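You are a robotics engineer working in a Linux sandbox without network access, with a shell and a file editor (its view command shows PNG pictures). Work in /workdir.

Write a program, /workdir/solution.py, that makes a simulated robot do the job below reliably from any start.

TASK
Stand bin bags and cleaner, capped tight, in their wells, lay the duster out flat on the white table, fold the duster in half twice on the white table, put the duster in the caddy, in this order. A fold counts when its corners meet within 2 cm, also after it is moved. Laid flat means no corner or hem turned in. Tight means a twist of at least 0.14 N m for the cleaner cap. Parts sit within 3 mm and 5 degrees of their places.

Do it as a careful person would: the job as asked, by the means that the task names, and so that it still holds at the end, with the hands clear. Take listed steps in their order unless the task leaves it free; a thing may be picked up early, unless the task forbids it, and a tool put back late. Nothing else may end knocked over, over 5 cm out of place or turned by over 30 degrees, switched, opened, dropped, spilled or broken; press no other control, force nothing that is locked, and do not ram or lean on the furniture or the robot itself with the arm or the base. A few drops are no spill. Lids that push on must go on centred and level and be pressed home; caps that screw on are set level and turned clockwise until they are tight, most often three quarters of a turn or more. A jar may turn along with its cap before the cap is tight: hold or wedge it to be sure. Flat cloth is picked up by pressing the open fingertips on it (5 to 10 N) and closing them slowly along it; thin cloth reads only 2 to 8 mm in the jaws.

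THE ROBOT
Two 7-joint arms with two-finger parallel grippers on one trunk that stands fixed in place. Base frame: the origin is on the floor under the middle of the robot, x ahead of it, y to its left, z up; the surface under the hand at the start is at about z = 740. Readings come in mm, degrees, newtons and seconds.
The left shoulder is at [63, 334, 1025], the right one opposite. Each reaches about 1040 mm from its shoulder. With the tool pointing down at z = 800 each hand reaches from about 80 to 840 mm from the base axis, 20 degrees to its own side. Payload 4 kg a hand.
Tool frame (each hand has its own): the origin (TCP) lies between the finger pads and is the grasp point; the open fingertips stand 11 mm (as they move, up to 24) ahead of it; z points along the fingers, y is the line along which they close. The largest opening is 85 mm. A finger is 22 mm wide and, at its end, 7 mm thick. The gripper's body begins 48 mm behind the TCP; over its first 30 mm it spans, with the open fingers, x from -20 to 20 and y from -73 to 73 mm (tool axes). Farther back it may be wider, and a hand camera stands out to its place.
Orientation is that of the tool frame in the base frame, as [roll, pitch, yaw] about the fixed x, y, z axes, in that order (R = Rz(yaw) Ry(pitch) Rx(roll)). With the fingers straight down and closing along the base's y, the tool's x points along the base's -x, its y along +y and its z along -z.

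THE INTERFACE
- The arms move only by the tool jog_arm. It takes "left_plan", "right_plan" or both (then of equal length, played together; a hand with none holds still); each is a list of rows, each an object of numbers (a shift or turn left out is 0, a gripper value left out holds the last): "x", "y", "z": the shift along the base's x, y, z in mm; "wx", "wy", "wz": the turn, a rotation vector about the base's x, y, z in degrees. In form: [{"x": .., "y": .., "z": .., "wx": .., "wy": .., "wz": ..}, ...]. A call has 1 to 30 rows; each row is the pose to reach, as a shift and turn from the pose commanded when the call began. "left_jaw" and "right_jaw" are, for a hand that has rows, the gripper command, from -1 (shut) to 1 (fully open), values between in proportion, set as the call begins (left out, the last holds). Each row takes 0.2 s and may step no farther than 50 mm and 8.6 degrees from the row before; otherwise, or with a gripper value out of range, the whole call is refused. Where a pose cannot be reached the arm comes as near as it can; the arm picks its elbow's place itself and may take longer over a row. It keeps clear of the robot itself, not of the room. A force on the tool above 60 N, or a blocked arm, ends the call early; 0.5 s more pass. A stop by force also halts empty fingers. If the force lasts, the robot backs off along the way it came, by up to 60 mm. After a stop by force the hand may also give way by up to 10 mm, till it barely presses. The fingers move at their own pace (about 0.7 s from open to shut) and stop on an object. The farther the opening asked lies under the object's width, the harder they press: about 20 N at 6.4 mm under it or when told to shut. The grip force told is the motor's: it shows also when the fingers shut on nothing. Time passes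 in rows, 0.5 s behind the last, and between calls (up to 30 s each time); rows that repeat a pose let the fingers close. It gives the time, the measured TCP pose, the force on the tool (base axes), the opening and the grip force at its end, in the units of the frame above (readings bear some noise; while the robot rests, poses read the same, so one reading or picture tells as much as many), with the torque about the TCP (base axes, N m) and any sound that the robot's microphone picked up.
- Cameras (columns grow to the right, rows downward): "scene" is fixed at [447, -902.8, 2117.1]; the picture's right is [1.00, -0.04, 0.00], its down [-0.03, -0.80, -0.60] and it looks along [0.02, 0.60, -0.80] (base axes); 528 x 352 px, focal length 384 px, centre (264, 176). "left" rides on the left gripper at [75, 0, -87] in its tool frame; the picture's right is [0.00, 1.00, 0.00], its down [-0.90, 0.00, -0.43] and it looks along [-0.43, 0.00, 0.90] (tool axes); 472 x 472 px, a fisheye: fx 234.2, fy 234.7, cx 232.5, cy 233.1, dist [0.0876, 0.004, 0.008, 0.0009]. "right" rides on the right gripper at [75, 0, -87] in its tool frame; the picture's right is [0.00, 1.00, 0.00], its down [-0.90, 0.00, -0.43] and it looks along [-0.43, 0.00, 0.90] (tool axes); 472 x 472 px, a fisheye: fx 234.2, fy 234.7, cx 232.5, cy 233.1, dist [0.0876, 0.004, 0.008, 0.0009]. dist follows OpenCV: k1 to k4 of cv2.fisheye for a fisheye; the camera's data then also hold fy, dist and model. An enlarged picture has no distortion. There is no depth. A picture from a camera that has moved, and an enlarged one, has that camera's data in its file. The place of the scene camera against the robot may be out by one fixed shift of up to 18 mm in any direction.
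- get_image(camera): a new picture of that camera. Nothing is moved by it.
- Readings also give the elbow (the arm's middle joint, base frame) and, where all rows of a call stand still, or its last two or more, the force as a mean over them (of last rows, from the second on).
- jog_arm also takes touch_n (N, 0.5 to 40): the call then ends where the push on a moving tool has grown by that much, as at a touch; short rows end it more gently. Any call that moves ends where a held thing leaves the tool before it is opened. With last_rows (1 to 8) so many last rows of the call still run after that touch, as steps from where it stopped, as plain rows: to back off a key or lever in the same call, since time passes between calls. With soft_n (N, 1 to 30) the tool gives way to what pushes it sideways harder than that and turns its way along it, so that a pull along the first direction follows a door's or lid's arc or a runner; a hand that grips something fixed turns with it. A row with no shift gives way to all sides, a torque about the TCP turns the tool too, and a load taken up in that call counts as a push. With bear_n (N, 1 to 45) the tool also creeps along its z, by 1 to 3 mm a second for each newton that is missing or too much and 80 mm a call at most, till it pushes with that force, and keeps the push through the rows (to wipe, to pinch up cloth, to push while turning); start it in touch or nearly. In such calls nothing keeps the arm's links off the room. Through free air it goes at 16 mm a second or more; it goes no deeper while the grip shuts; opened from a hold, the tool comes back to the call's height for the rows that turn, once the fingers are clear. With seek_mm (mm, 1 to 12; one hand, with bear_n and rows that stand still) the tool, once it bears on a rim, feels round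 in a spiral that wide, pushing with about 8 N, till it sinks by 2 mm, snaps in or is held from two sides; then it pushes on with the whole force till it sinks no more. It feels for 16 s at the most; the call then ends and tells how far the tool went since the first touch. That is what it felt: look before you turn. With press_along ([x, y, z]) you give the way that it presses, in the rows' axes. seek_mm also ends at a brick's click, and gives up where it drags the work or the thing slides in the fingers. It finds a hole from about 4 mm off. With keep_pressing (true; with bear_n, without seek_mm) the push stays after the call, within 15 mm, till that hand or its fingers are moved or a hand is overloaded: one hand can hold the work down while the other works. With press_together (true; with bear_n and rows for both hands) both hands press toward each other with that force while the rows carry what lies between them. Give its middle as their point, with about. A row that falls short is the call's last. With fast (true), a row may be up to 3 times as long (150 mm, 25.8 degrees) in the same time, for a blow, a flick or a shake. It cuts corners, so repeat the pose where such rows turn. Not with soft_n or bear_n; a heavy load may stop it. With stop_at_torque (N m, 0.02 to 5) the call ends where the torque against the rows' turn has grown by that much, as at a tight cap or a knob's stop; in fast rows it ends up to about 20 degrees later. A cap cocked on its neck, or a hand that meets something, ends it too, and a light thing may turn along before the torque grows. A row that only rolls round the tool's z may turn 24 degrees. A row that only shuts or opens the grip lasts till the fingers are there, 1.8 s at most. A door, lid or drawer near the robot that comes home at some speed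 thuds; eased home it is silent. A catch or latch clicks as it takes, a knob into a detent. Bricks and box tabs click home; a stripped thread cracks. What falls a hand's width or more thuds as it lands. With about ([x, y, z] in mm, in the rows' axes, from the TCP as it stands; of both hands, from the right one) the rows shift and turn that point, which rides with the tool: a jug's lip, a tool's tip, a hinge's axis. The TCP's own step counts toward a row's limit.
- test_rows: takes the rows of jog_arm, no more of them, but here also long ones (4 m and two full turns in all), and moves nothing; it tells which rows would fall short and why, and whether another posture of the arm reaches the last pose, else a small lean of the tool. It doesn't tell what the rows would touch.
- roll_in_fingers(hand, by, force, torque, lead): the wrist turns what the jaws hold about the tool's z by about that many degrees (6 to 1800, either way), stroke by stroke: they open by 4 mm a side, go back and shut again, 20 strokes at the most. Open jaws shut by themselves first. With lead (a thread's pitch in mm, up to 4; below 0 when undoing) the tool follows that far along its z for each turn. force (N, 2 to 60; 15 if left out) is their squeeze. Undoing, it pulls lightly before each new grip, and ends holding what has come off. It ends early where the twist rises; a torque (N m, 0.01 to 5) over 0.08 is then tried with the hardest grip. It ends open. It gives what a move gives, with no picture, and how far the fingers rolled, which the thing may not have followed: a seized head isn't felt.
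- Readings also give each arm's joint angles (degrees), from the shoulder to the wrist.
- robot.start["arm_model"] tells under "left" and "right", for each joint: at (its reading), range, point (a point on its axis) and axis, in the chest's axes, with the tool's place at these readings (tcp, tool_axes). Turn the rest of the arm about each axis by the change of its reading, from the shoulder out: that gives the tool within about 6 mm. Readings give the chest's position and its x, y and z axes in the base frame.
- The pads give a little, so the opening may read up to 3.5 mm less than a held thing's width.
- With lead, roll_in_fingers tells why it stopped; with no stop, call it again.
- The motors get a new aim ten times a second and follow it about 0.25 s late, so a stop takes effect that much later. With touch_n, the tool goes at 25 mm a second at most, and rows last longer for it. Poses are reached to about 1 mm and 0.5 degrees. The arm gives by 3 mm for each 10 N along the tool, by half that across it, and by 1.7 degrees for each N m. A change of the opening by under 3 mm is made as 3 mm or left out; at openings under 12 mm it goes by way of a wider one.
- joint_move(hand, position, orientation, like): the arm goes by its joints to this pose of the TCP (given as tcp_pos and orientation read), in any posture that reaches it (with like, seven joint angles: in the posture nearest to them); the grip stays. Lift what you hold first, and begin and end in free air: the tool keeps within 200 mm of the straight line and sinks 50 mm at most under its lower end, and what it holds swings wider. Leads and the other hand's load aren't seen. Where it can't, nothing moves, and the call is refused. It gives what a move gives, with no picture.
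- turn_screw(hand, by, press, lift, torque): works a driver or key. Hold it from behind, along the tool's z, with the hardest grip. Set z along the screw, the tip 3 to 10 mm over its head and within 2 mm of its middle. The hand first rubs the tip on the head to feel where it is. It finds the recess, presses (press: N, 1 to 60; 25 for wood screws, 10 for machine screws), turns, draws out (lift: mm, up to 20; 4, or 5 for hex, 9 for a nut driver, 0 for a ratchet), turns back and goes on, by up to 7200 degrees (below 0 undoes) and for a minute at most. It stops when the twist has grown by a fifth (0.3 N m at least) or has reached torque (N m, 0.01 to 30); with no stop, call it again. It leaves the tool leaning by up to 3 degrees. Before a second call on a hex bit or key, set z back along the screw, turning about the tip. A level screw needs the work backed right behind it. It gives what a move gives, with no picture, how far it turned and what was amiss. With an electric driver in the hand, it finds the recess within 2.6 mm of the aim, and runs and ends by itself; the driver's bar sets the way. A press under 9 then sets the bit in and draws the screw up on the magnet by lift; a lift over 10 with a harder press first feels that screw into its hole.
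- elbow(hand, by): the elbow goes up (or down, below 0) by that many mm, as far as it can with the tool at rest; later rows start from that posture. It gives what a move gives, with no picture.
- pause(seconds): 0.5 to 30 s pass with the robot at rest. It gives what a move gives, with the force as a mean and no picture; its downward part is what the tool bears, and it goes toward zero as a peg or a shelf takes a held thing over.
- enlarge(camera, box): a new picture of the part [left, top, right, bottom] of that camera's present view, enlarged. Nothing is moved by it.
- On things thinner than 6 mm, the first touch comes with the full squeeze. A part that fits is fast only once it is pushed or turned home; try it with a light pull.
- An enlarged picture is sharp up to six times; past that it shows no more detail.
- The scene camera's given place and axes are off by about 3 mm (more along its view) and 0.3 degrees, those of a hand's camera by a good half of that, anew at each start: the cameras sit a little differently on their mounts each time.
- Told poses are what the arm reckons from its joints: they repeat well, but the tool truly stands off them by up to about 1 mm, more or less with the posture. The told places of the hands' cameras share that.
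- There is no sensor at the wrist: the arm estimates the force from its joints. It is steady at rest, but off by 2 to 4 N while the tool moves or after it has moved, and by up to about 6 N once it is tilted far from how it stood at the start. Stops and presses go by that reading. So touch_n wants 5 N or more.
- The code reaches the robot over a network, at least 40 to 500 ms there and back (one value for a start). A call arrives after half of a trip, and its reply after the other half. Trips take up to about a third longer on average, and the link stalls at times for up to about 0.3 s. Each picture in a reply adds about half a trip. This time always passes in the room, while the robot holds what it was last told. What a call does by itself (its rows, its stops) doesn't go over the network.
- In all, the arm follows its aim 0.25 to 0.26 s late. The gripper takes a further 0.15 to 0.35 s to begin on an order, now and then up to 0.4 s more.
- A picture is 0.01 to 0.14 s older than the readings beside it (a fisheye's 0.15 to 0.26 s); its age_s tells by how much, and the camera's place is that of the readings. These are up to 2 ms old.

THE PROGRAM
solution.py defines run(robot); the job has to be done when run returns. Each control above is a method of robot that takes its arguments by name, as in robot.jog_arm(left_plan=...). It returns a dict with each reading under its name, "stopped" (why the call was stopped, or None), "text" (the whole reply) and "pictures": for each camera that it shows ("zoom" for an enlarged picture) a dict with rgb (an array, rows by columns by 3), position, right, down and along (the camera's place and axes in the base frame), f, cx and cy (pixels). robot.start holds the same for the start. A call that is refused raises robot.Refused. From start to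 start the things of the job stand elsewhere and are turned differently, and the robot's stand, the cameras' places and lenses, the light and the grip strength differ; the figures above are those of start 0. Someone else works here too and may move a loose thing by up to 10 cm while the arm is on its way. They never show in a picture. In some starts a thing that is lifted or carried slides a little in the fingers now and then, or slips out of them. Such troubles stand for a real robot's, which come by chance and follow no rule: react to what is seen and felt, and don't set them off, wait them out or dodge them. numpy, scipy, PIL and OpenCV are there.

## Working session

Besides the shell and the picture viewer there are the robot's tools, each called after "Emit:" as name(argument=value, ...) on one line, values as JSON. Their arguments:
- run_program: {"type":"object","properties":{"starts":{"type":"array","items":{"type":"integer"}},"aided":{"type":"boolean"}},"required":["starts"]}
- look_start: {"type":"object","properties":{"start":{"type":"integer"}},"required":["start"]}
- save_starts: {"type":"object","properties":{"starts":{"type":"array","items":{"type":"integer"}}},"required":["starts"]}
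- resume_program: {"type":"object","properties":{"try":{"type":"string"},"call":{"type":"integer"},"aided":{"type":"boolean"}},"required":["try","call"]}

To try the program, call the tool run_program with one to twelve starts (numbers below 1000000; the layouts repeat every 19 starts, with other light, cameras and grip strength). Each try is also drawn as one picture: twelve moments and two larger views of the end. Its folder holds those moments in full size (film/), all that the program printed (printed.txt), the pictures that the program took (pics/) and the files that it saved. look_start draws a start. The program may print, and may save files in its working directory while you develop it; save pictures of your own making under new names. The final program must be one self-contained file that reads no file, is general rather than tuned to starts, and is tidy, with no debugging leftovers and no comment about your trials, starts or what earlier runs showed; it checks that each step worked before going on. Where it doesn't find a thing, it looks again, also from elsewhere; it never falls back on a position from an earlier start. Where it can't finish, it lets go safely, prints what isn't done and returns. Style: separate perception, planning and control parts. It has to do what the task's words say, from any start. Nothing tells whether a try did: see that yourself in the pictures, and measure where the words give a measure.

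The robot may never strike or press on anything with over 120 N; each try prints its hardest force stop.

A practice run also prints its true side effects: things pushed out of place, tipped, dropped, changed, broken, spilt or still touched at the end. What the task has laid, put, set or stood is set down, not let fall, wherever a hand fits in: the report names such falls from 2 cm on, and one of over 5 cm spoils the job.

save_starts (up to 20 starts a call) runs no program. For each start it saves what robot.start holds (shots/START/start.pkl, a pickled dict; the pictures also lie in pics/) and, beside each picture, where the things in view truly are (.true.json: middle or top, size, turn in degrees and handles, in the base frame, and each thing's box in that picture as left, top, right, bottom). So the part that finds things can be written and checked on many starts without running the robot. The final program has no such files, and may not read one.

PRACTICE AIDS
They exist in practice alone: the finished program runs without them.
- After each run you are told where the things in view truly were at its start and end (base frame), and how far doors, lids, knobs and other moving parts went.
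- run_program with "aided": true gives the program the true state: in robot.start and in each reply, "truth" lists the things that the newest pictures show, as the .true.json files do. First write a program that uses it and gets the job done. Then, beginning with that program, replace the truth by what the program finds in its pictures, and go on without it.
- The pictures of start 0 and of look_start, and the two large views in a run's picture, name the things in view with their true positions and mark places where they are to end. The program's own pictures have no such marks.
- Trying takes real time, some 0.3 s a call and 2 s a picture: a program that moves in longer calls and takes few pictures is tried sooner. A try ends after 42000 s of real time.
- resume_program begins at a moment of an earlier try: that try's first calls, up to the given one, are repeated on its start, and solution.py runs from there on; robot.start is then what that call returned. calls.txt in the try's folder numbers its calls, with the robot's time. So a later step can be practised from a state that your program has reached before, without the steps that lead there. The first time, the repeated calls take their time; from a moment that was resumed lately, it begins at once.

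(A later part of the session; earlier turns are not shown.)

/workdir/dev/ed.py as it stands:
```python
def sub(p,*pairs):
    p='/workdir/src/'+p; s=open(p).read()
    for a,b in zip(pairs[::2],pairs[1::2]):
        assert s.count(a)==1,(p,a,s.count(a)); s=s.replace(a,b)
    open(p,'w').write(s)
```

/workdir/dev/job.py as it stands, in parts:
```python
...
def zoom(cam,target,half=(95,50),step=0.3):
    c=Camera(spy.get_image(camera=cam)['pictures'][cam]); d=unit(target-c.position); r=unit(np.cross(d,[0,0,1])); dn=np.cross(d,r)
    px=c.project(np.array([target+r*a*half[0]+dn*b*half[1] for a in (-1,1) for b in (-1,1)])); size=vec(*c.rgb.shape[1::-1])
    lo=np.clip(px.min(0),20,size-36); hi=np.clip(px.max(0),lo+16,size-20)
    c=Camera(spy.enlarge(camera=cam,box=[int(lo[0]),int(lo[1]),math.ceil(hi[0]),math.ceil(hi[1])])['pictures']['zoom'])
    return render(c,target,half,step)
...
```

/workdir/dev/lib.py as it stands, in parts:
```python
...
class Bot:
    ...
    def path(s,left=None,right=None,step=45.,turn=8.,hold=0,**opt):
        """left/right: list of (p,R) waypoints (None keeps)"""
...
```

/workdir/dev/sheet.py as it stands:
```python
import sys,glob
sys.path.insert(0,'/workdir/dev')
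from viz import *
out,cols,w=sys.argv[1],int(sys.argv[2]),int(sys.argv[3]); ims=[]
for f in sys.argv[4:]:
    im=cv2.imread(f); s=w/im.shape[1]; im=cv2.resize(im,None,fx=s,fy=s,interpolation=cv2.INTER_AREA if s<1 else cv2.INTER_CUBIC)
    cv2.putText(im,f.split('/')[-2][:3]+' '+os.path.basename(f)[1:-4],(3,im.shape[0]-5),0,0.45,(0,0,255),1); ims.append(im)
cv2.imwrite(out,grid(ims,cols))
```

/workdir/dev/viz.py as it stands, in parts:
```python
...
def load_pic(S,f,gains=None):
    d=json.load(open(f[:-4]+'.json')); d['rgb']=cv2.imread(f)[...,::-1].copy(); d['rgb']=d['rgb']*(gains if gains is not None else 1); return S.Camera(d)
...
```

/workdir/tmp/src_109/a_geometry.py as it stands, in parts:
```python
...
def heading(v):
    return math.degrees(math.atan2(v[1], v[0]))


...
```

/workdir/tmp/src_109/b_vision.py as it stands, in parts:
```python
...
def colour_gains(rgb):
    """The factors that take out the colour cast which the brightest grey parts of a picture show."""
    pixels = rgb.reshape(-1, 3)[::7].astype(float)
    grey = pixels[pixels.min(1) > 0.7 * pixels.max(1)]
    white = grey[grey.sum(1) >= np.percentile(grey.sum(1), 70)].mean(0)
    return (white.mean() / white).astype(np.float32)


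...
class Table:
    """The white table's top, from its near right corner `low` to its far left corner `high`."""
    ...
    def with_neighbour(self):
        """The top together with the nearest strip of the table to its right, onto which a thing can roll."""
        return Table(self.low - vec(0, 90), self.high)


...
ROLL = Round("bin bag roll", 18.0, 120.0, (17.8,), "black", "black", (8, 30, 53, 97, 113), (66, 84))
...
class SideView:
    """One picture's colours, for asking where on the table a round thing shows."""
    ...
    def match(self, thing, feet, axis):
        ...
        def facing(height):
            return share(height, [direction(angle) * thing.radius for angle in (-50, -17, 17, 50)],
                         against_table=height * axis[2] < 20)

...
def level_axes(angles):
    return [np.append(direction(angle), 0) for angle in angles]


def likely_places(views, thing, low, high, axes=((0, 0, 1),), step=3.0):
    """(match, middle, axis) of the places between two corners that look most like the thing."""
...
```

View /workdir/runs/112_start1803/film.png

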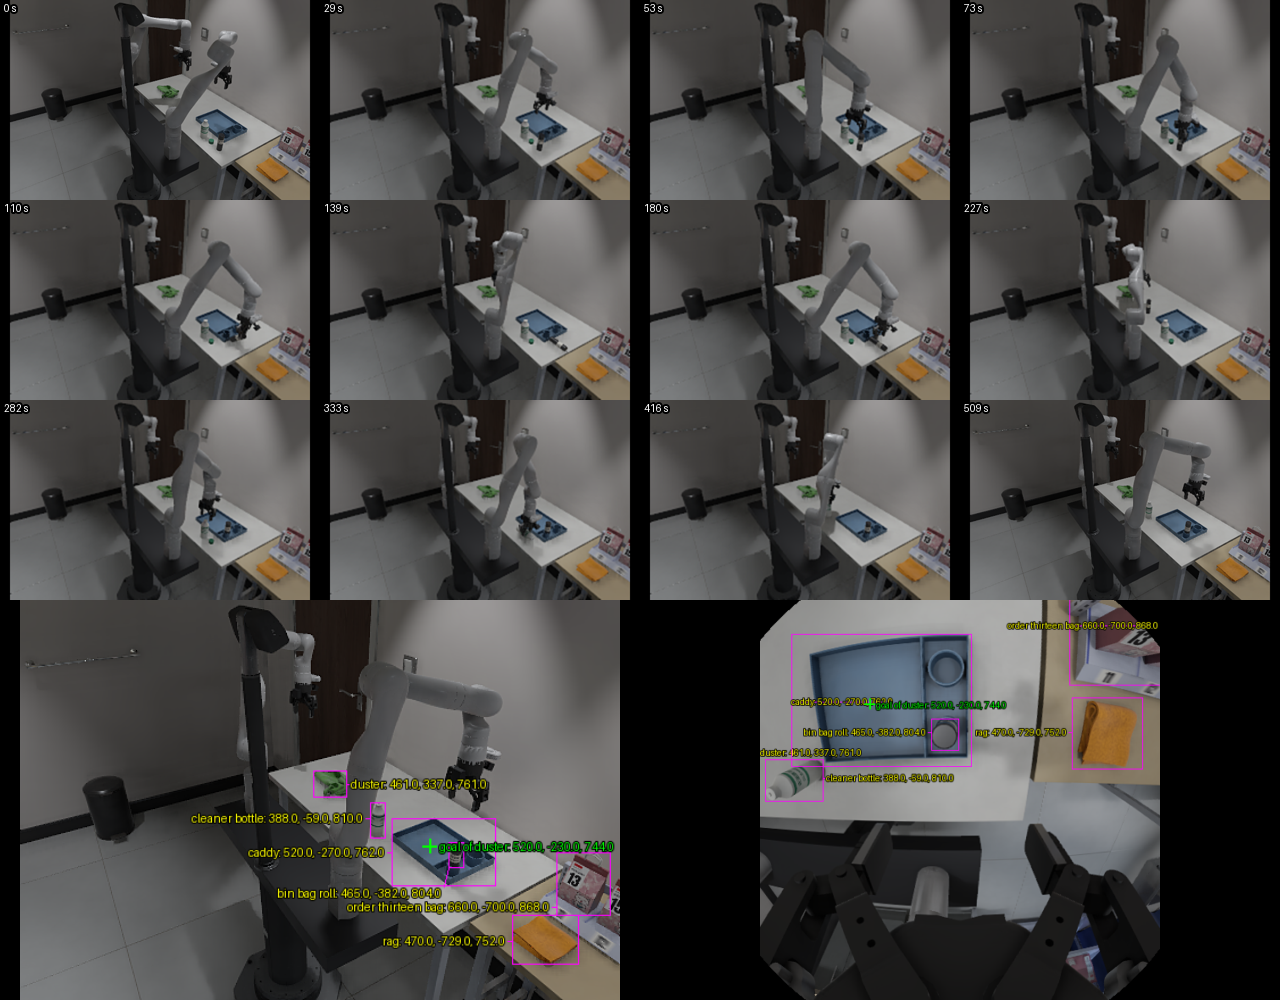

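```bash
cd /workdir && sed 's/ # .*//' runs/112_start1809/log.txt | sed -n '/c38 /,$p' | sed 's/ f=.*o=/ o=/' | cut -c1-190 | grep -v "jog_arm right_jaw=1.0" ; ls runs/112_start1809/pics/*zoom.png | tail -70 | xargs -n1 basename | tr '\n' ' '; cat tmp/slips.py
```

```text
    c38 t=73.9 jog_arm touch_n=12 |r n=2 p=[454.5,-71.6,895.1] o=62.3 g=0.1 j=[19,33,-22,94,14,56,-16]
    c39 t=75.0 jog_arm  |r n=1 p=[454.5,-71.6,895.2] o=62.3 g=0.0 j=[19,33,-22,94,14,56,-16]
    c40 t=76.0 jog_arm  |r n=1 p=[454.9,-72.0,894.6] o=62.3 g=0.1 j=[18,33,-22,94,14,56,-15]
    c41 t=77.1 jog_arm  |r n=1 p=[455.1,-72.1,895.6] o=62.3 g=0.0 j=[19,33,-22,94,14,56,-16]
    c42 t=80.3 jog_arm touch_n=10 |r n=2 p=[454.3,-71.9,837.6] o=62.3 g=0.1 j=[20,38,-20,98,16,47,-18]
    c43 t=82.3 jog_arm right_jaw=-1.0 |r n=3 p=[454.3,-72.1,838.0] o=35.5 g=44.1 j=[20,38,-20,98,16,47,-17]
    c44 t=85.3 jog_arm  |r n=20 p=[530.2,-185.1,903.4] o=0.0 g=17.3 j=[14,33,-5,90,3,58,-47] !! stopped in row 10 (right hand): the held thing left the tool; the commanded pose is now the me
    c45 t=87.0 jog_arm right_jaw=-0.76 |r n=2 p=[530.1,-185.2,903.3] o=10.1 g=0.2 j=[14,33,-5,89,3,58,-47]
[45 t=87 r=72] Trouble: the bin bag roll is not between the fingers.
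    c46 t=88.3 jog_arm  |r n=2 p=[530.1,-185.3,960.0] o=10.1 g=0.0 j=[14,29,-5,84,2,67,-47]
[60 t=107 r=95] RIMS bin bag roll [ 423. -135.  860.] [-16.3  15.6   0. ] 0.0
[62 t=110 r=98] RIMS bin bag roll [ 423. -135.  860.] [-17.2  16.7   0. ] 0.0
[64 t=113 r=101] RIMS bin bag roll [435.  18. 860.] [-17.1 -11.1   0. ] 0.0
[66 t=116 r=104] RIMS bin bag roll [435.  18. 860.] [-19.2   5.2   0. ] 0.0
[68 t=120 r=106] RIMS bin bag roll [ 495. -144.  860.] [-23.8  -5.3   0. ] 0.26
[70 t=123 r=109] RIMS bin bag roll [ 495. -144.  860.] [-19.  -15.5   0. ] 0.26
[72 t=131 r=119] sees_lying ('bin bag roll', array([ 504., -156.,  758.]), False, None)
[74 t=133 r=121] sees_lying ('bin bag roll', array([ 498., -156.,  758.]), False, None)
[76 t=136 r=123] sees_lying ('bin bag roll', array([ 498., -168.,  758.]), False, None)
[90 t=158 r=143] RIMS bin bag roll [ 423. -135.  860.] [-16.5  14.7   0. ] 0.0
[92 t=161 r=146] RIMS bin bag roll [ 423. -135.  860.] [-16.9  16.7   0. ] 0.0
[94 t=164 r=148] RIMS bin bag roll [435.  18. 860.] [-16.    4.5   0. ] 0.0
[96 t=167 r=150] RIMS bin bag roll [435.  18. 860.] [-20.    4.2   0. ] 0.0
[98 t=171 r=153] RIMS bin bag roll [ 699. -102.  860.] [-12.4  18.8   0. ] 0.0
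[100 t=174 r=155] RIMS bin bag roll [ 699. -102.  860.] [  6.5 -11.2   0. ] 0.0
[114 t=200 r=185] RIMS bin bag roll [ 423. -135.  860.] [ 16.1 -18.6   0. ] 0.0
[116 t=204 r=187] RIMS bin bag roll [ 423. -135.  860.] [-16.6  15.7   0. ] 0.0
[118 t=207 r=190] RIMS bin bag roll [435.  18. 860.] [-16.6   5.6   0. ] 0.0
[120 t=210 r=192] RIMS bin bag roll [435.  18. 860.] [-20.9   6.    0. ] 0.0
[122 t=213 r=195] RIMS bin bag roll [ 699. -102.  860.] [-13.6  17.    0. ] 0.0
[124 t=216 r=197] RIMS bin bag roll [ 699. -102.  860.] [-23.7   4.4   0. ] 0.0
[126 t=225 r=207] sees_lying ('bin bag roll', array([ 486., -150.,  758.]), False, None)
[128 t=227 r=209] sees_lying ('bin bag roll', array([ 486., -162.,  758.]), False, None)
[130 t=230 r=212] sees_lying ('bin bag roll', array([ 432., -132.,  758.]), False, None)
[130 t=230 r=212] Trouble: the bin bag roll was not found on the table.
    c131 t=231.7 jog_arm  |r n=1 p=[357.5,-132.2,960.9] o=85.1 g=0.1 j=[61,13,34,111,-9,58,-23]
[131 t=232 r=213] Stopped, since the bin bag roll was not found on the table. Not done: stand the bin bags in their well; cap the cleaner tight; stand the cleaner in its well; lay the duster
    c133 t=237.3 joint_move hand=right |r n=0 p=[430.4,-400.0,1050.4] o=85.1 g=0.2 j=[-17,10,-7,94,1,75,10]
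013_zoom.png 016_zoom.png 019_zoom.png 021_zoom.png 024_zoom.png 025_zoom.png 027_zoom.png 028_zoom.png 031_zoom.png 032_zoom.png 034_zoom.png 035_zoom.png 038_zoom.png 040_zoom.png 043_zoom.png 045_zoom.png 061_zoom.png 062_zoom.png 065_zoom.png 066_zoom.png 068_zoom.png 069_zoom.png 072_zoom.png 073_zoom.png 075_zoom.png 078_zoom.png 080_zoom.png 083_zoom.png 085_zoom.png 088_zoom.png 091_zoom.png 093_zoom.png 095_zoom.png 098_zoom.png 099_zoom.png 101_zoom.png 102_zoom.png 104_zoom.png 106_zoom.png 108_zoom.png 109_zoom.png 112_zoom.png 114_zoom.png 116_zoom.png 119_zoom.png 121_zoom.png 123_zoom.png 126_zoom.png 127_zoom.png 129_zoom.png 130_zoom.png 132_zoom.png 133_zoom.png 136_zoom.png 137_zoom.png 139_zoom.png 142_zoom.png 144_zoom.png 146_zoom.png 148_zoom.png 151_zoom.png 153_zoom.png 155_zoom.png 158_zoom.png import re,glob
n=0
for f in sorted(glob.glob('runs/0[7-9]*/log.txt')+glob.glob('runs/10*/log.txt')):
    L=open(f).read().split('\n')
    if any('DROP' in l for l in L): continue
    if not any('RIGID' in l or 'Done: find' in l for l in L): continue
    n+=1
    for i,l in enumerate(L):
        m=re.search(r'Trouble: the (bin bag roll|cleaner.*?|capped.*?) (is not between|has slid)',l)
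        if m:
            prev=[x for x in L[max(0,i-5):i] if x.startswith('    c')]
            c=[x for x in prev if 'left the tool' in x] or prev[-1:]
            p=re.search(r'n=(\d+) p=(\[.*?\])',c[0]); row=re.search(r'row (\d+)',c[0])
            nxt=next((x for x in L[i+1:] if 'Done' in x or 'Stopped' in x or 'RIGID' in x),'')
            print(f[5:18],m.group(1),m.group(2),p.group(2),'row',row and row.group(1),'/',p.group(1),l.split()[0],'->',nxt[:60])
print(n)
```

View /workdir/runs/112_start1809/film.png

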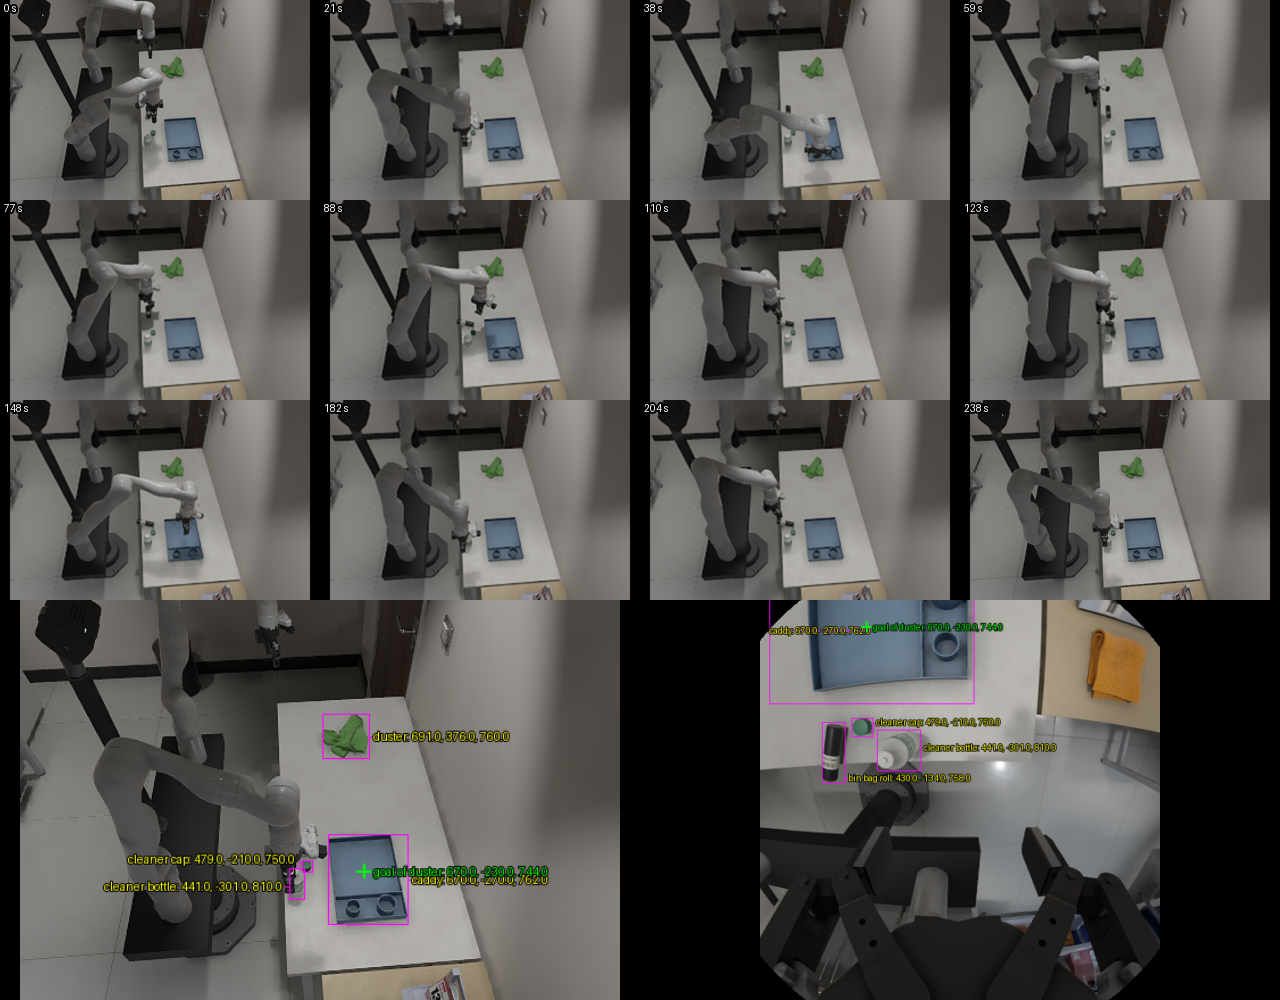

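```bash
cd /workdir && python3 - <<'E'
import sys; sys.path.insert(0,'dev')
from ed import sub
sub('b_vision.py',"against_table=height * axis[2] < 20)","against_table=0 < height * axis[2] < 20)")
E
cat > tmp/t1809.py <<'E'
import sys; sys.path.insert(0,'dev')
from head import *
T=Table(vec(400,-560),vec(980,640)); R='runs/112_start1809/pics/'
F=sorted(glob.glob(R+'*zoom.png')); g=colour_gains(load_pic(S,sorted(glob.glob(R+'*right.png'))[1]).rgb)
views=[SideView(load_pic(S,f,g),T) for f in F[16:24]]
area=T.with_neighbour.low,T.low+vec(540,880)
for p in likely_places(views,ROLL,*area,level_axes(range(0,360,15)),step=6.)[:8]: print(round(p[0],2),p[1],round(heading(p[2])))
v=[SideView(load_pic(S,F[-1],g),T)]; near=vec(432,-132,758)
for p in likely_places(v,ROLL,near-50,near+50,level_axes(range(0,360,10)))[:3]: print(round(p[0],2),p[1],round(heading(p[2])))
E
python3 tmp/t1809.py
sed 's/ # .*//' runs/112_start1808/log.txt | sed -n '/c46 /,$p' | sed 's/ f=.*o=/ o=/; s/array//g' | cut -c1-220 | grep -v "jog_arm right_jaw=1.0" | head -90
```

```text
0.59 [ 430. -134.  758.] 150
0.57 [ 430. -134.  758.] 165
0.43 [418. -98. 758.] -60
0.43 [ 430. -134.  758.] 180
0.42 [ 430. -134.  758.] 135
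0.39 [ 430. -128.  758.] 120
0.35 [ 412. -104.  758.] -45
0.34 [442.  16. 758.] 180
1.0 [ 430. -134.  758.] 160
0.89 [ 403. -125.  758.] -20
0.78 [ 394. -128.  758.] -10
    c46 t=89.2 jog_arm right_jaw=-1.0 |r n=3 p=[262.7,-419.4,920.7] o=0.0 g=21.9 j=[-34,17,-22,120,11,67,5]
[46 t=89 r=79] DROP roll at [ 226. -419.  888.]
    c49 t=91.8 jog_arm right_jaw=-0.76 |r n=2 p=[262.7,-419.4,920.7] o=10.0 g=0.0 j=[-34,17,-22,120,11,67,5]
[49 t=92 r=82] Trouble: the bin bag roll is not between the fingers.
    c50 t=93.1 jog_arm  |r n=2 p=[262.4,-419.3,960.2] o=10.0 g=0.1 j=[-35,12,-23,116,10,74,8]
[64 t=112 r=102] RIMS bin bag roll [ 232. -416.  860.] [15.8 -5.   0. ] 0.26
[66 t=115 r=104] RIMS bin bag roll [ 232. -416.  860.] [16.1 -4.6  0. ] 0.25
[68 t=120 r=110] RIMS bin bag roll [283.  28. 860.] [ -0.2 -23.7   0. ] 0.0
[70 t=123 r=113] RIMS bin bag roll [283.  28. 860.] [-11.5 -16.4   0. ] 0.0
[72 t=132 r=124] sees_lying ('bin bag roll', ([ 292., -410.,  758.]), True, (([ 286. , -412.5,  758. ]), ([0.99862953, 0.05233596, 0.        ])))
    c75 t=137.8 jog_arm right_jaw=0.79 |r n=7 p=[306.4,-488.6,915.4] o=76.4 g=0.1 j=[-26,8,8,125,-2,46,5]
    c76 t=138.8 jog_arm  |r n=1 p=[304.6,-488.9,914.4] o=76.4 g=0.2 j=[-26,8,8,125,-2,46,5]
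    c77 t=139.9 jog_arm  |r n=1 p=[305.6,-489.6,915.6] o=76.4 g=0.0 j=[-26,9,8,124,-2,47,6]
    c78 t=140.9 jog_arm  |r n=1 p=[305.6,-489.6,914.6] o=76.4 g=0.3 j=[-26,9,8,125,-2,47,5]
    c79 t=144.6 jog_arm touch_n=10 |r n=2 p=[304.6,-488.9,842.1] o=76.4 g=0.2 j=[-29,18,5,132,-3,30,6]
    c80 t=146.7 jog_arm right_jaw=-1.0 |r n=3 p=[304.7,-488.9,842.4] o=48.0 g=25.9 j=[-29,18,5,132,-3,30,6]
    c81 t=152.7 jog_arm  |r n=26 p=[400.7,-29.7,855.6] o=48.0 g=26.3 j=[33,33,-12,101,9,47,-79]
    c82 t=153.8 jog_arm  |r n=1 p=[399.2,-30.0,856.2] o=48.0 g=26.5 j=[34,33,-12,100,9,48,-79]
    c83 t=154.8 jog_arm  |r n=1 p=[400.5,-29.7,856.2] o=48.0 g=26.1 j=[33,33,-12,101,9,47,-79]
    c84 t=155.8 jog_arm  |r n=1 p=[400.5,-29.6,855.6] o=48.0 g=26.4 j=[33,33,-12,101,9,47,-79]
    c85 t=157.7 jog_arm touch_n=7 |r n=5 p=[400.1,-30.1,842.8] o=48.0 g=26.3 j=[34,34,-11,102,9,45,-79]
    c86 t=159.1 jog_arm bear_n=6 |r n=3 p=[400.3,-29.4,842.3] o=48.0 g=26.5 j=[34,34,-11,102,9,45,-79]
    c87 t=161.2 jog_arm right_jaw=0.65 |r n=2 p=[400.2,-29.6,842.4] o=70.4 g=0.0 j=[34,34,-11,102,9,45,-79]
    c88 t=163.0 jog_arm  |r n=4 p=[399.3,-29.5,957.1] o=70.4 g=0.0 j=[33,25,-12,92,6,64,-77]
[88 t=163 r=148] place_bottle [400. -29. 880.]
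    c89 t=168.3 joint_move hand=right |r n=0 p=[429.7,-399.6,1050.3] o=70.4 g=0.0 j=[-15,10,-5,95,1,75,10]
[91 t=172 r=154] sees_lying ('bin bag roll', ([ 286., -412.,  758.]), True, (([ 287., -412.,  758.]), ([0.99862953, 0.05233596, 0.        ])))
    c92 t=174.3 jog_arm right_jaw=0.41 |r n=5 p=[288.3,-412.0,915.2] o=60.4 g=0.0 j=[-23,3,-3,132,0,46,23]
    c93 t=178.9 jog_arm touch_n=12 |r n=3 p=[286.8,-411.5,826.8] o=60.4 g=0.0 j=[-22,18,-2,139,2,26,21]
    c94 t=182.2 jog_arm touch_n=12 |r n=2 p=[286.3,-412.2,767.4] o=60.4 g=0.1 j=[-22,31,-1,138,2,17,22]
    c95 t=184.2 jog_arm right_jaw=-1.0 |r n=3 p=[286.8,-412.7,767.3] o=35.2 g=27.2 j=[-22,31,-2,138,2,17,22]
    c96 t=188.4 jog_arm  |r n=16 p=[276.2,-269.4,790.5] o=35.2 g=26.7 j=[-1,29,-21,138,23,26,50]
    c97 t=189.9 jog_arm touch_n=6 |r n=9 p=[276.5,-269.5,786.7] o=35.2 g=26.6 j=[0,30,-20,138,23,25,50] !! stopped in row 3 (right hand): the force on the tool changed by as much as was asked; the commanded pose now lies
    c98 t=191.6 jog_arm right_jaw=0.41 |r n=2 p=[276.6,-269.4,786.8] o=60.4 g=0.1 j=[0,30,-20,138,23,25,50]
    c99 t=193.9 jog_arm  |r n=7 p=[284.0,-267.2,960.4] o=60.4 g=0.1 j=[-16,5,-33,121,2,64,71]
[101 t=198 r=173] sees_lying ('bin bag roll', ([ 276., -270.,  758.]), True, (([ 272.        , -275.41666667,  758.        ]), ([0.0348995 , 0.99939083, 0.        ])))
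    c102 t=203.2 jog_arm right_jaw=0.41 |r n=16 p=[274.6,-197.0,914.9] o=60.4 g=0.0 j=[20,49,-60,109,40,99,-14]
    c103 t=208.7 jog_arm touch_n=12 |r n=4 p=[274.7,-197.5,805.1] o=60.4 g=0.2 j=[24,61,-52,112,49,88,-22]
    c104 t=211.8 jog_arm touch_n=12 |r n=2 p=[273.6,-235.5,767.2] o=60.4 g=0.0 j=[22,65,-49,118,55,82,-26]
    c105 t=213.7 jog_arm right_jaw=-1.0 |r n=3 p=[273.7,-235.5,767.0] o=35.2 g=26.6 j=[22,65,-49,118,55,82,-26]
    c106 t=218.1 jog_arm  |r n=18 p=[272.8,-252.4,864.9] o=35.2 g=26.1 j=[-76,82,-98,137,50,56,36]
    c107 t=219.8 jog_arm touch_n=6 |r n=10 p=[273.6,-252.4,858.5] o=35.2 g=26.3 j=[-76,82,-96,137,51,56,36] !! stopped in row 5 (right hand): the force on the tool changed by as much as was asked; the commanded pose now 
    c108 t=221.7 jog_arm right_jaw=0.41 |r n=2 p=[272.6,-252.2,858.6] o=60.0 g=0.0 j=[-76,82,-96,137,51,56,36]
    c109 t=223.7 jog_arm  |r n=6 p=[276.9,-289.6,960.5] o=60.0 g=0.1 j=[-82,75,-112,126,32,70,42]
    c110 t=229.3 joint_move hand=right |r n=0 p=[429.7,-400.0,1050.4] o=60.0 g=0.2 j=[-18,10,-9,94,2,76,9]
[112 t=233 r=197] RIMS bin bag roll [ 273. -244.  860.] [ 6.5 23.   0. ] 0.0
[114 t=236 r=200] RIMS bin bag roll [ 273. -244.  860.] [ 7.8 23.3  0. ] 0.0
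[128 t=254 r=217] RIMS bin bag roll [ 232. -317.  860.] [-15.   10.1   0. ] 0.0
[130 t=257 r=219] RIMS bin bag roll [ 232. -317.  860.] [-16.6   1.7   0. ] 0.0
[132 t=260 r=222] RIMS bin bag roll [ 292. -308.  860.] [-24.7   2.9   0. ] 0.2
[134 t=263 r=224] RIMS bin bag roll [ 292. -308.  860.] [-19.4   1.4   0. ] 0.17
[136 t=266 r=227] RIMS bin bag roll [ 235. -284.  860.] [-17.4 -15.5   0. ] 0.0
[138 t=269 r=229] RIMS bin bag roll [ 235. -284.  860.] [-17.7  -5.5   0. ] 0.0
[140 t=278 r=240] sees_lying ('bin bag roll', ([ 244., -344.,  758.]), True, (([ 245., -339.,  758.]), ([-0.15643447, -0.98768834,  0.        ])))
    c141 t=283.0 jog_arm right_jaw=0.41 |r n=14 p=[244.9,-339.2,914.9] o=60.0 g=0.0 j=[11,-6,13,140,2,46,81]
    c142 t=287.6 jog_arm touch_n=12 |r n=4 p=[244.9,-338.7,826.8] o=60.0 g=0.0 j=[7,20,13,139,-7,36,92]
    c143 t=290.8 jog_arm touch_n=12 |r n=2 p=[246.0,-339.1,767.5] o=60.4 g=0.3 j=[4,34,9,139,-10,25,95]
    c144 t=292.8 jog_arm right_jaw=-1.0 |r n=3 p=[245.9,-339.1,768.7] o=35.6 g=26.9 j=[3,33,8,139,-10,25,95]
    c145 t=294.9 jog_arm  |r n=6 p=[274.8,-269.4,790.5] o=35.6 g=26.6 j=[21,27,8,138,-8,25,83]
    c146 t=296.2 jog_arm touch_n=6 |r n=9 p=[275.4,-270.3,789.6] o=35.2 g=26.7 j=[21,27,8,138,-7,25,83] !! stopped in row 3 (right hand): the force on the tool changed by as much as was asked; the commanded pose now lies
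    c147 t=298.1 jog_arm right_jaw=0.41 |r n=2 p=[275.7,-269.6,789.9] o=60.4 g=0.1 j=[21,27,8,138,-7,25,82]
    c148 t=300.3 jog_arm  |r n=7 p=[283.5,-267.3,960.6] o=60.4 g=0.1 j=[24,3,9,122,0,65,75]
[150 t=305 r=258] sees_lying ('bin bag roll', ([ 276., -270.,  758.]), True, (([ 270.75, -270.5 ,  758.  ]), ([-0.01745241, -0.9998477 ,  0.        ])))
    c151 t=309.4 jog_arm right_jaw=0.41 |r n=16 p=[269.4,-348.7,914.9] o=60.4 g=0.1 j=[78,-68,87,130,25,62,78]
    c152 t=314.8 jog_arm touch_n=12 |r n=4 p=[269.4,-349.1,805.2] o=60.4 g=0.0 j=[82,-77,105,134,43,51,79]
    c153 t=317.8 jog_arm touch_n=12 |r n=2 p=[270.2,-310.2,767.0] o=60.4 g=0.0 j=[89,-79,114,138,54,39,72]
    c154 t=320.4 jog_arm right_jaw=-1.0 |r n=3 p=[270.2,-310.6,767.2] o=35.2 g=26.5 j=[89,-79,114,138,54,39,72]
    c155 t=325.4 jog_arm  |r n=19 p=[271.3,-293.9,864.2] o=35.2 g=26.7 j=[175,-67,94,132,53,104,-34] !! right hand out of reach, approached as far as the arm can: row 18 (row 18: joint 1 at its end (1 is at the shoulder)
    c156 t=327.5 jog_arm touch_n=6 |r n=10 p=[271.8,-295.9,850.6] o=35.2 g=27.4 j=[176,-70,94,133,55,106,-37] !! right hand out of reach, approached as far as the arm can: row 6 (row 6: joint 1 at its end (1 is at the sh
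    c157 t=329.1 jog_arm right_jaw=0.41 |r n=2 p=[272.0,-295.8,850.8] o=60.4 g=0.1 j=[175,-70,94,132,55,106,-36]
    c158 t=330.2 jog_arm  |r n=6 p=[272.7,-290.7,857.6] o=60.4 g=0.0 j=[176,-67,95,131,54,104,-34] !! right hand out of reach, approached as far as the arm can: row 1 (row 1: joint 1 at its end (1 is at the shoulder); sh
    c159 t=339.7 joint_move hand=right |r n=0 p=[430.0,-400.0,1049.7] o=60.4 g=0.0 j=[-16,10,-6,95,1,75,9]
[161 t=343 r=284] RIMS bin bag roll [ 270. -302.  860.] [ 5.7 -8.1  0. ] 0.18
[163 t=346 r=287] RIMS bin bag roll [ 270. -302.  860.] [ 6.  -7.8  0. ] 0.17
[177 t=364 r=302] RIMS bin bag roll [ 304. -314.  860.] [-24.1  -1.6   0. ] 0.22
[179 t=367 r=304] RIMS bin bag roll [ 304. -314.  860.] [-23.1   0.4   0. ] 0.18
[181 t=370 r=306] RIMS bin bag roll [ 298. -368.  860.] [-12.4 -11.4   0. ] 0.0
[183 t=374 r=309] RIMS bin bag roll [ 298. -368.  860.] [-19.   -9.6   0. ] 0.0
[185 t=378 r=312] RIMS bin bag roll [274.  34. 860.] [-23.3   8.7   0. ] 0.19
[187 t=381 r=314] RIMS bin bag roll [274.  34. 860.] [ -6.1 -13.1   0. ] 0.0
[189 t=390 r=324] sees_lying ('bin bag roll', ([ 268., -350.,  758.]), True, (([ 270.5, -349.5,  758. ]), ([-0.01745241, -0.9998477 ,  0.        ])))
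    c190 t=394.6 jog_arm right_jaw=0.41 |r n=15 p=[271.1,-349.2,914.9] o=60.4 g=0.0 j=[-13,-1,-7,136,0,46,-85]
    c191 t=399.1 jog_arm touch_n=12 |r n=3 p=[270.0,-349.3,826.4] o=60.4 g=0.2 j=[-10,19,-6,138,4,32,-90]
    c192 t=402.3 jog_arm touch_n=12 |r n=2 p=[271.1,-349.5,767.0] o=60.4 g=0.1 j=[-8,32,-4,138,5,21,-90]
    c193 t=404.4 jog_arm right_jaw=-1.0 |r n=3 p=[270.9,-349.6,767.4] o=35.6 g=26.3 j=[-8,32,-4,138,5,21,-90]
    c194 t=406.4 jog_arm  |r n=6 p=[275.2,-270.0,791.5] o=35.6 g=26.5 j=[12,27,-5,138,5,24,-111]
    c195 t=407.7 jog_arm touch_n=6 |r n=10 p=[275.7,-269.9,791.4] o=35.6 g=26.3 j=[12,27,-4,138,5,24,-111] !! stopped in row 2 (right hand): the force on the tool changed by as much as was asked; the commanded pose now l
    c196 t=409.4 jog_arm right_jaw=0.41 |r n=2 p=[275.5,-270.0,791.5] o=60.4 g=0.3 j=[12,27,-4,138,5,24,-111]
    c197 t=411.8 jog_arm  |r n=7 p=[283.9,-267.2,960.0] o=60.4 g=0.2 j=[10,3,-6,122,0,64,-106] !! heard: thud, thud
[199 t=416 r=342] sees_lying ('bin bag roll', ([ 276., -270.,  758.]), False, None)
```

View /workdir/runs/112_start1808/film.png

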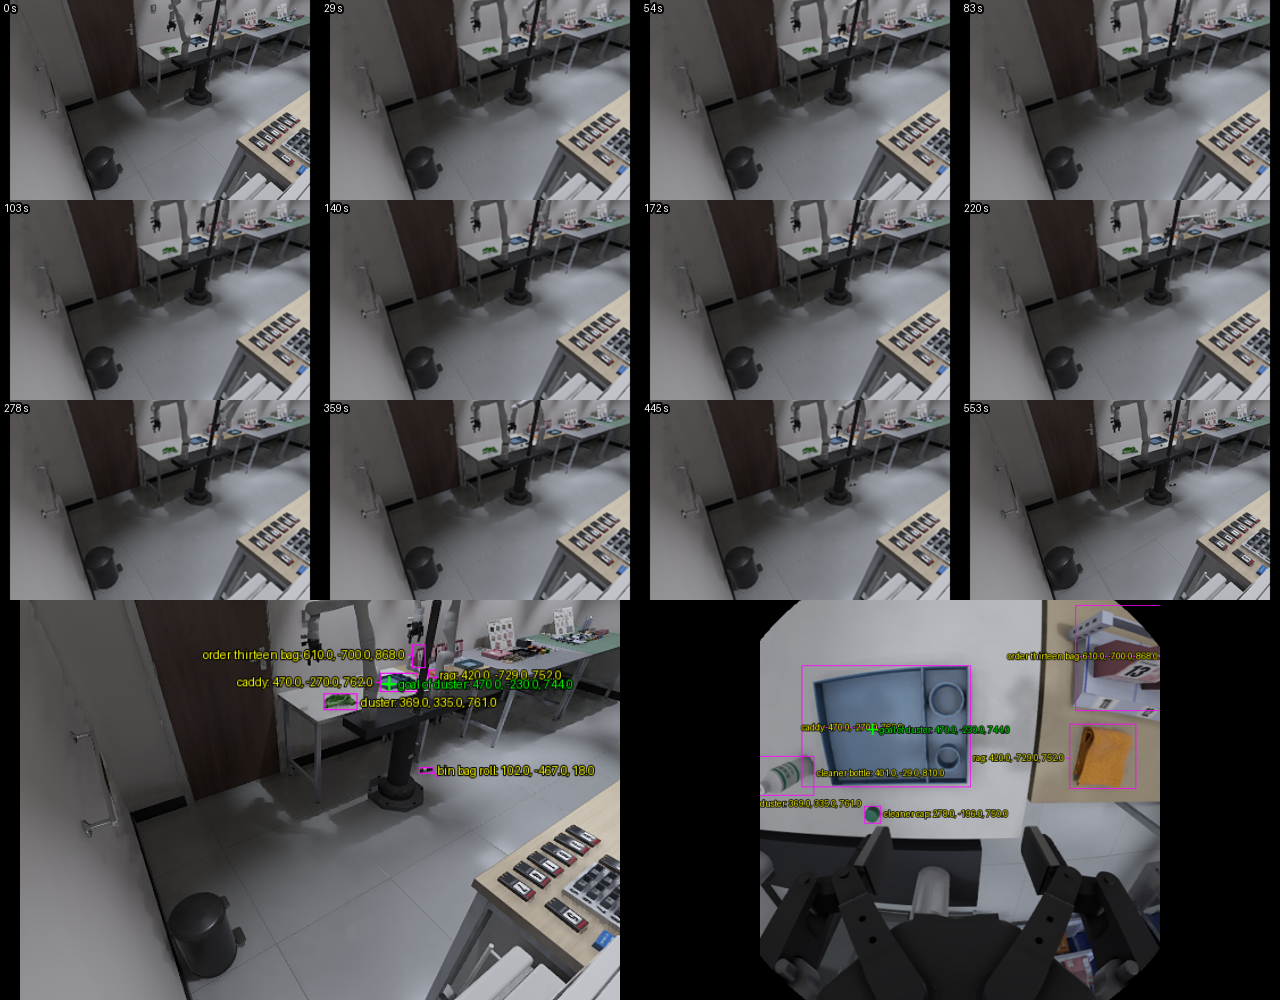

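```bash
cd /workdir && sed 's/ # .*//' runs/112_start1805/log.txt | sed -n '/c103 /,/c135 /p' | sed 's/ tz=.*o=/ o=/; s/array//g' | cut -c1-200; python3 dev/sheet.py tmp/a.png 2 600 $(ls runs/112_start1805/v*_drop.png) $(ls runs/112_start1805/pics/*zoom.png | tail -1); python3 tmp/slips.py | cut -c1-150
```

```text
084_start38/l capped cleaner is not between [456.5,14.4,955.6] row 5 / 22 [168 -> [204 t=377 r=316] RIGID Table(low=array([ 352., -510.]), hig
084_start54/l capped cleaner is not between [511.7,-107.5,955.1] row 5 / 21 [164 -> [200 t=350 r=305] RIGID Table(low=array([ 398., -612.]), hig
086_start47/l bin bag roll is not between [465.6,-148.3,903.6] row 5 / 20 [40 -> [200 t=373 r=317] RIGID Table(low=array([ 298., -658.]), hig
086_start48/l cleaner bottle is not between [308.6,-383.6,907.2] row 6 / 18 [63 -> [201 t=343 r=313] RIGID Table(low=array([ 200., -662.]), hig
091_start1121 capped cleaner is not between [499.9,-41.5,955.6] row 8 / 22 [162 -> [238 t=419 r=353] Done: stand the cleaner in its well.
092_start1212 bin bag roll is not between [615.8,-306.1,903.2] row 19 / 19 [42 -> [82 t=136 r=120] Stopped, since the bin bag roll was not fou
093_start1301 bin bag roll is not between [515.8,-482.9,897.5] row 6 / 6 [41 -> [115 t=199 r=142] Stopped, since the bin bag roll was not fo
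096_start1322 cleaner bottle has slid [443.8,-76.5,859.7] row 4 / 7 [66 -> [238 t=388 r=363] Done: cap the cleaner tight.
096_start1322 capped cleaner is not between [570.0,-156.7,955.3] row 9 / 19 [248 -> [315 t=528 r=465] Done: stand the cleaner in its well.
096_start1325 cleaner bottle has slid [444.3,-78.7,850.9] row 4 / 5 [66 -> [204 t=338 r=326] Done: cap the cleaner tight.
096_start1325 cleaner bottle is not between [444.0,-79.6,960.1] row 4 / 4 [69 -> [204 t=338 r=326] Done: cap the cleaner tight.
096_start1325 cleaner cap is not between [432.5,-326.6,813.7] row 10 / 23 [108 -> [204 t=338 r=326] Done: cap the cleaner tight.
096_start1343 cleaner cap is not between [403.9,-175.3,907.0] row 14 / 17 [156 -> [323 t=653 r=560] Done: cap the cleaner tight.
096_start1343 capped cleaner is not between [442.2,-185.0,951.7] row 5 / 19 [333 -> [369 t=726 r=619] Done: stand the cleaner in its well.
099_start1401 cleaner cap is not between [433.4,-154.1,879.4] row 19 / 23 [82 -> [221 t=435 r=365] Done: cap the cleaner tight.
099_start1405 cleaner cap has slid [393.3,-105.1,968.1] row None / 23 [79 -> [131 t=254 r=193] Stopped, since the cleaner cap was not fou
099_start1405 cleaner cap is not between [393.3,-105.3,965.5] row 1 / 1 [82 -> [131 t=254 r=193] Stopped, since the cleaner cap was not fou
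099_start1410 bin bag roll is not between [538.1,-194.9,902.8] row 10 / 19 [38 -> [74 t=112 r=94] Done: stand the bin bags in their well.
100_start1500 cleaner bottle has slid [401.0,-31.2,863.5] row None / 12 [61 -> [207 t=385 r=355] Done: cap the cleaner tight.
100_start1500 capped cleaner is not between [434.3,-73.4,935.2] row 5 / 21 [217 -> [278 t=530 r=477] Done: stand the cleaner in its well.
106_start1596 cleaner cap is not between [445.2,-90.2,973.0] row 9 / 9 [104 -> [229 t=386 r=366] Done: cap the cleaner tight.
106_start1599 cleaner bottle is not between [317.6,-430.9,906.2] row 5 / 21 [63 -> [144 t=223 r=183] Stopped, since the fingers did not close o
106_start1609 bin bag roll is not between [519.0,-584.2,858.1] row 9 / 11 [54 -> [118 t=241 r=192] Done: stand the bin bags in their well.
106_start1612 cleaner cap is not between [475.0,-237.8,786.1] row 6 / 19 [78 -> [175 t=332 r=304] Done: cap the cleaner tight.
108_start1712 bin bag roll is not between [356.8,-411.0,925.4] row 6 / 19 [42 -> [78 t=121 r=89] Done: stand the bin bags in their well.
108_start1713 bin bag roll is not between [338.7,-173.5,903.5] row 8 / 21 [42 -> [78 t=133 r=97] Done: stand the bin bags in their well.
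108_start1713 cleaner cap is not between [313.6,-189.4,831.1] row 6 / 17 [103 -> [203 t=362 r=316] Done: cap the cleaner tight.
108_start1726 cleaner cap is not between [481.7,-207.5,830.1] row 10 / 19 [84 -> [234 t=437 r=366] Done: cap the cleaner tight.
108_start1726 cleaner cap is not between [486.9,-155.5,900.9] row 14 / 17 [108 -> [234 t=437 r=366] Done: cap the cleaner tight.
108_start1728 cleaner cap is not between [380.8,-247.8,786.4] row 11 / 23 [85 -> [201 t=354 r=324] Done: cap the cleaner tight.
125
```

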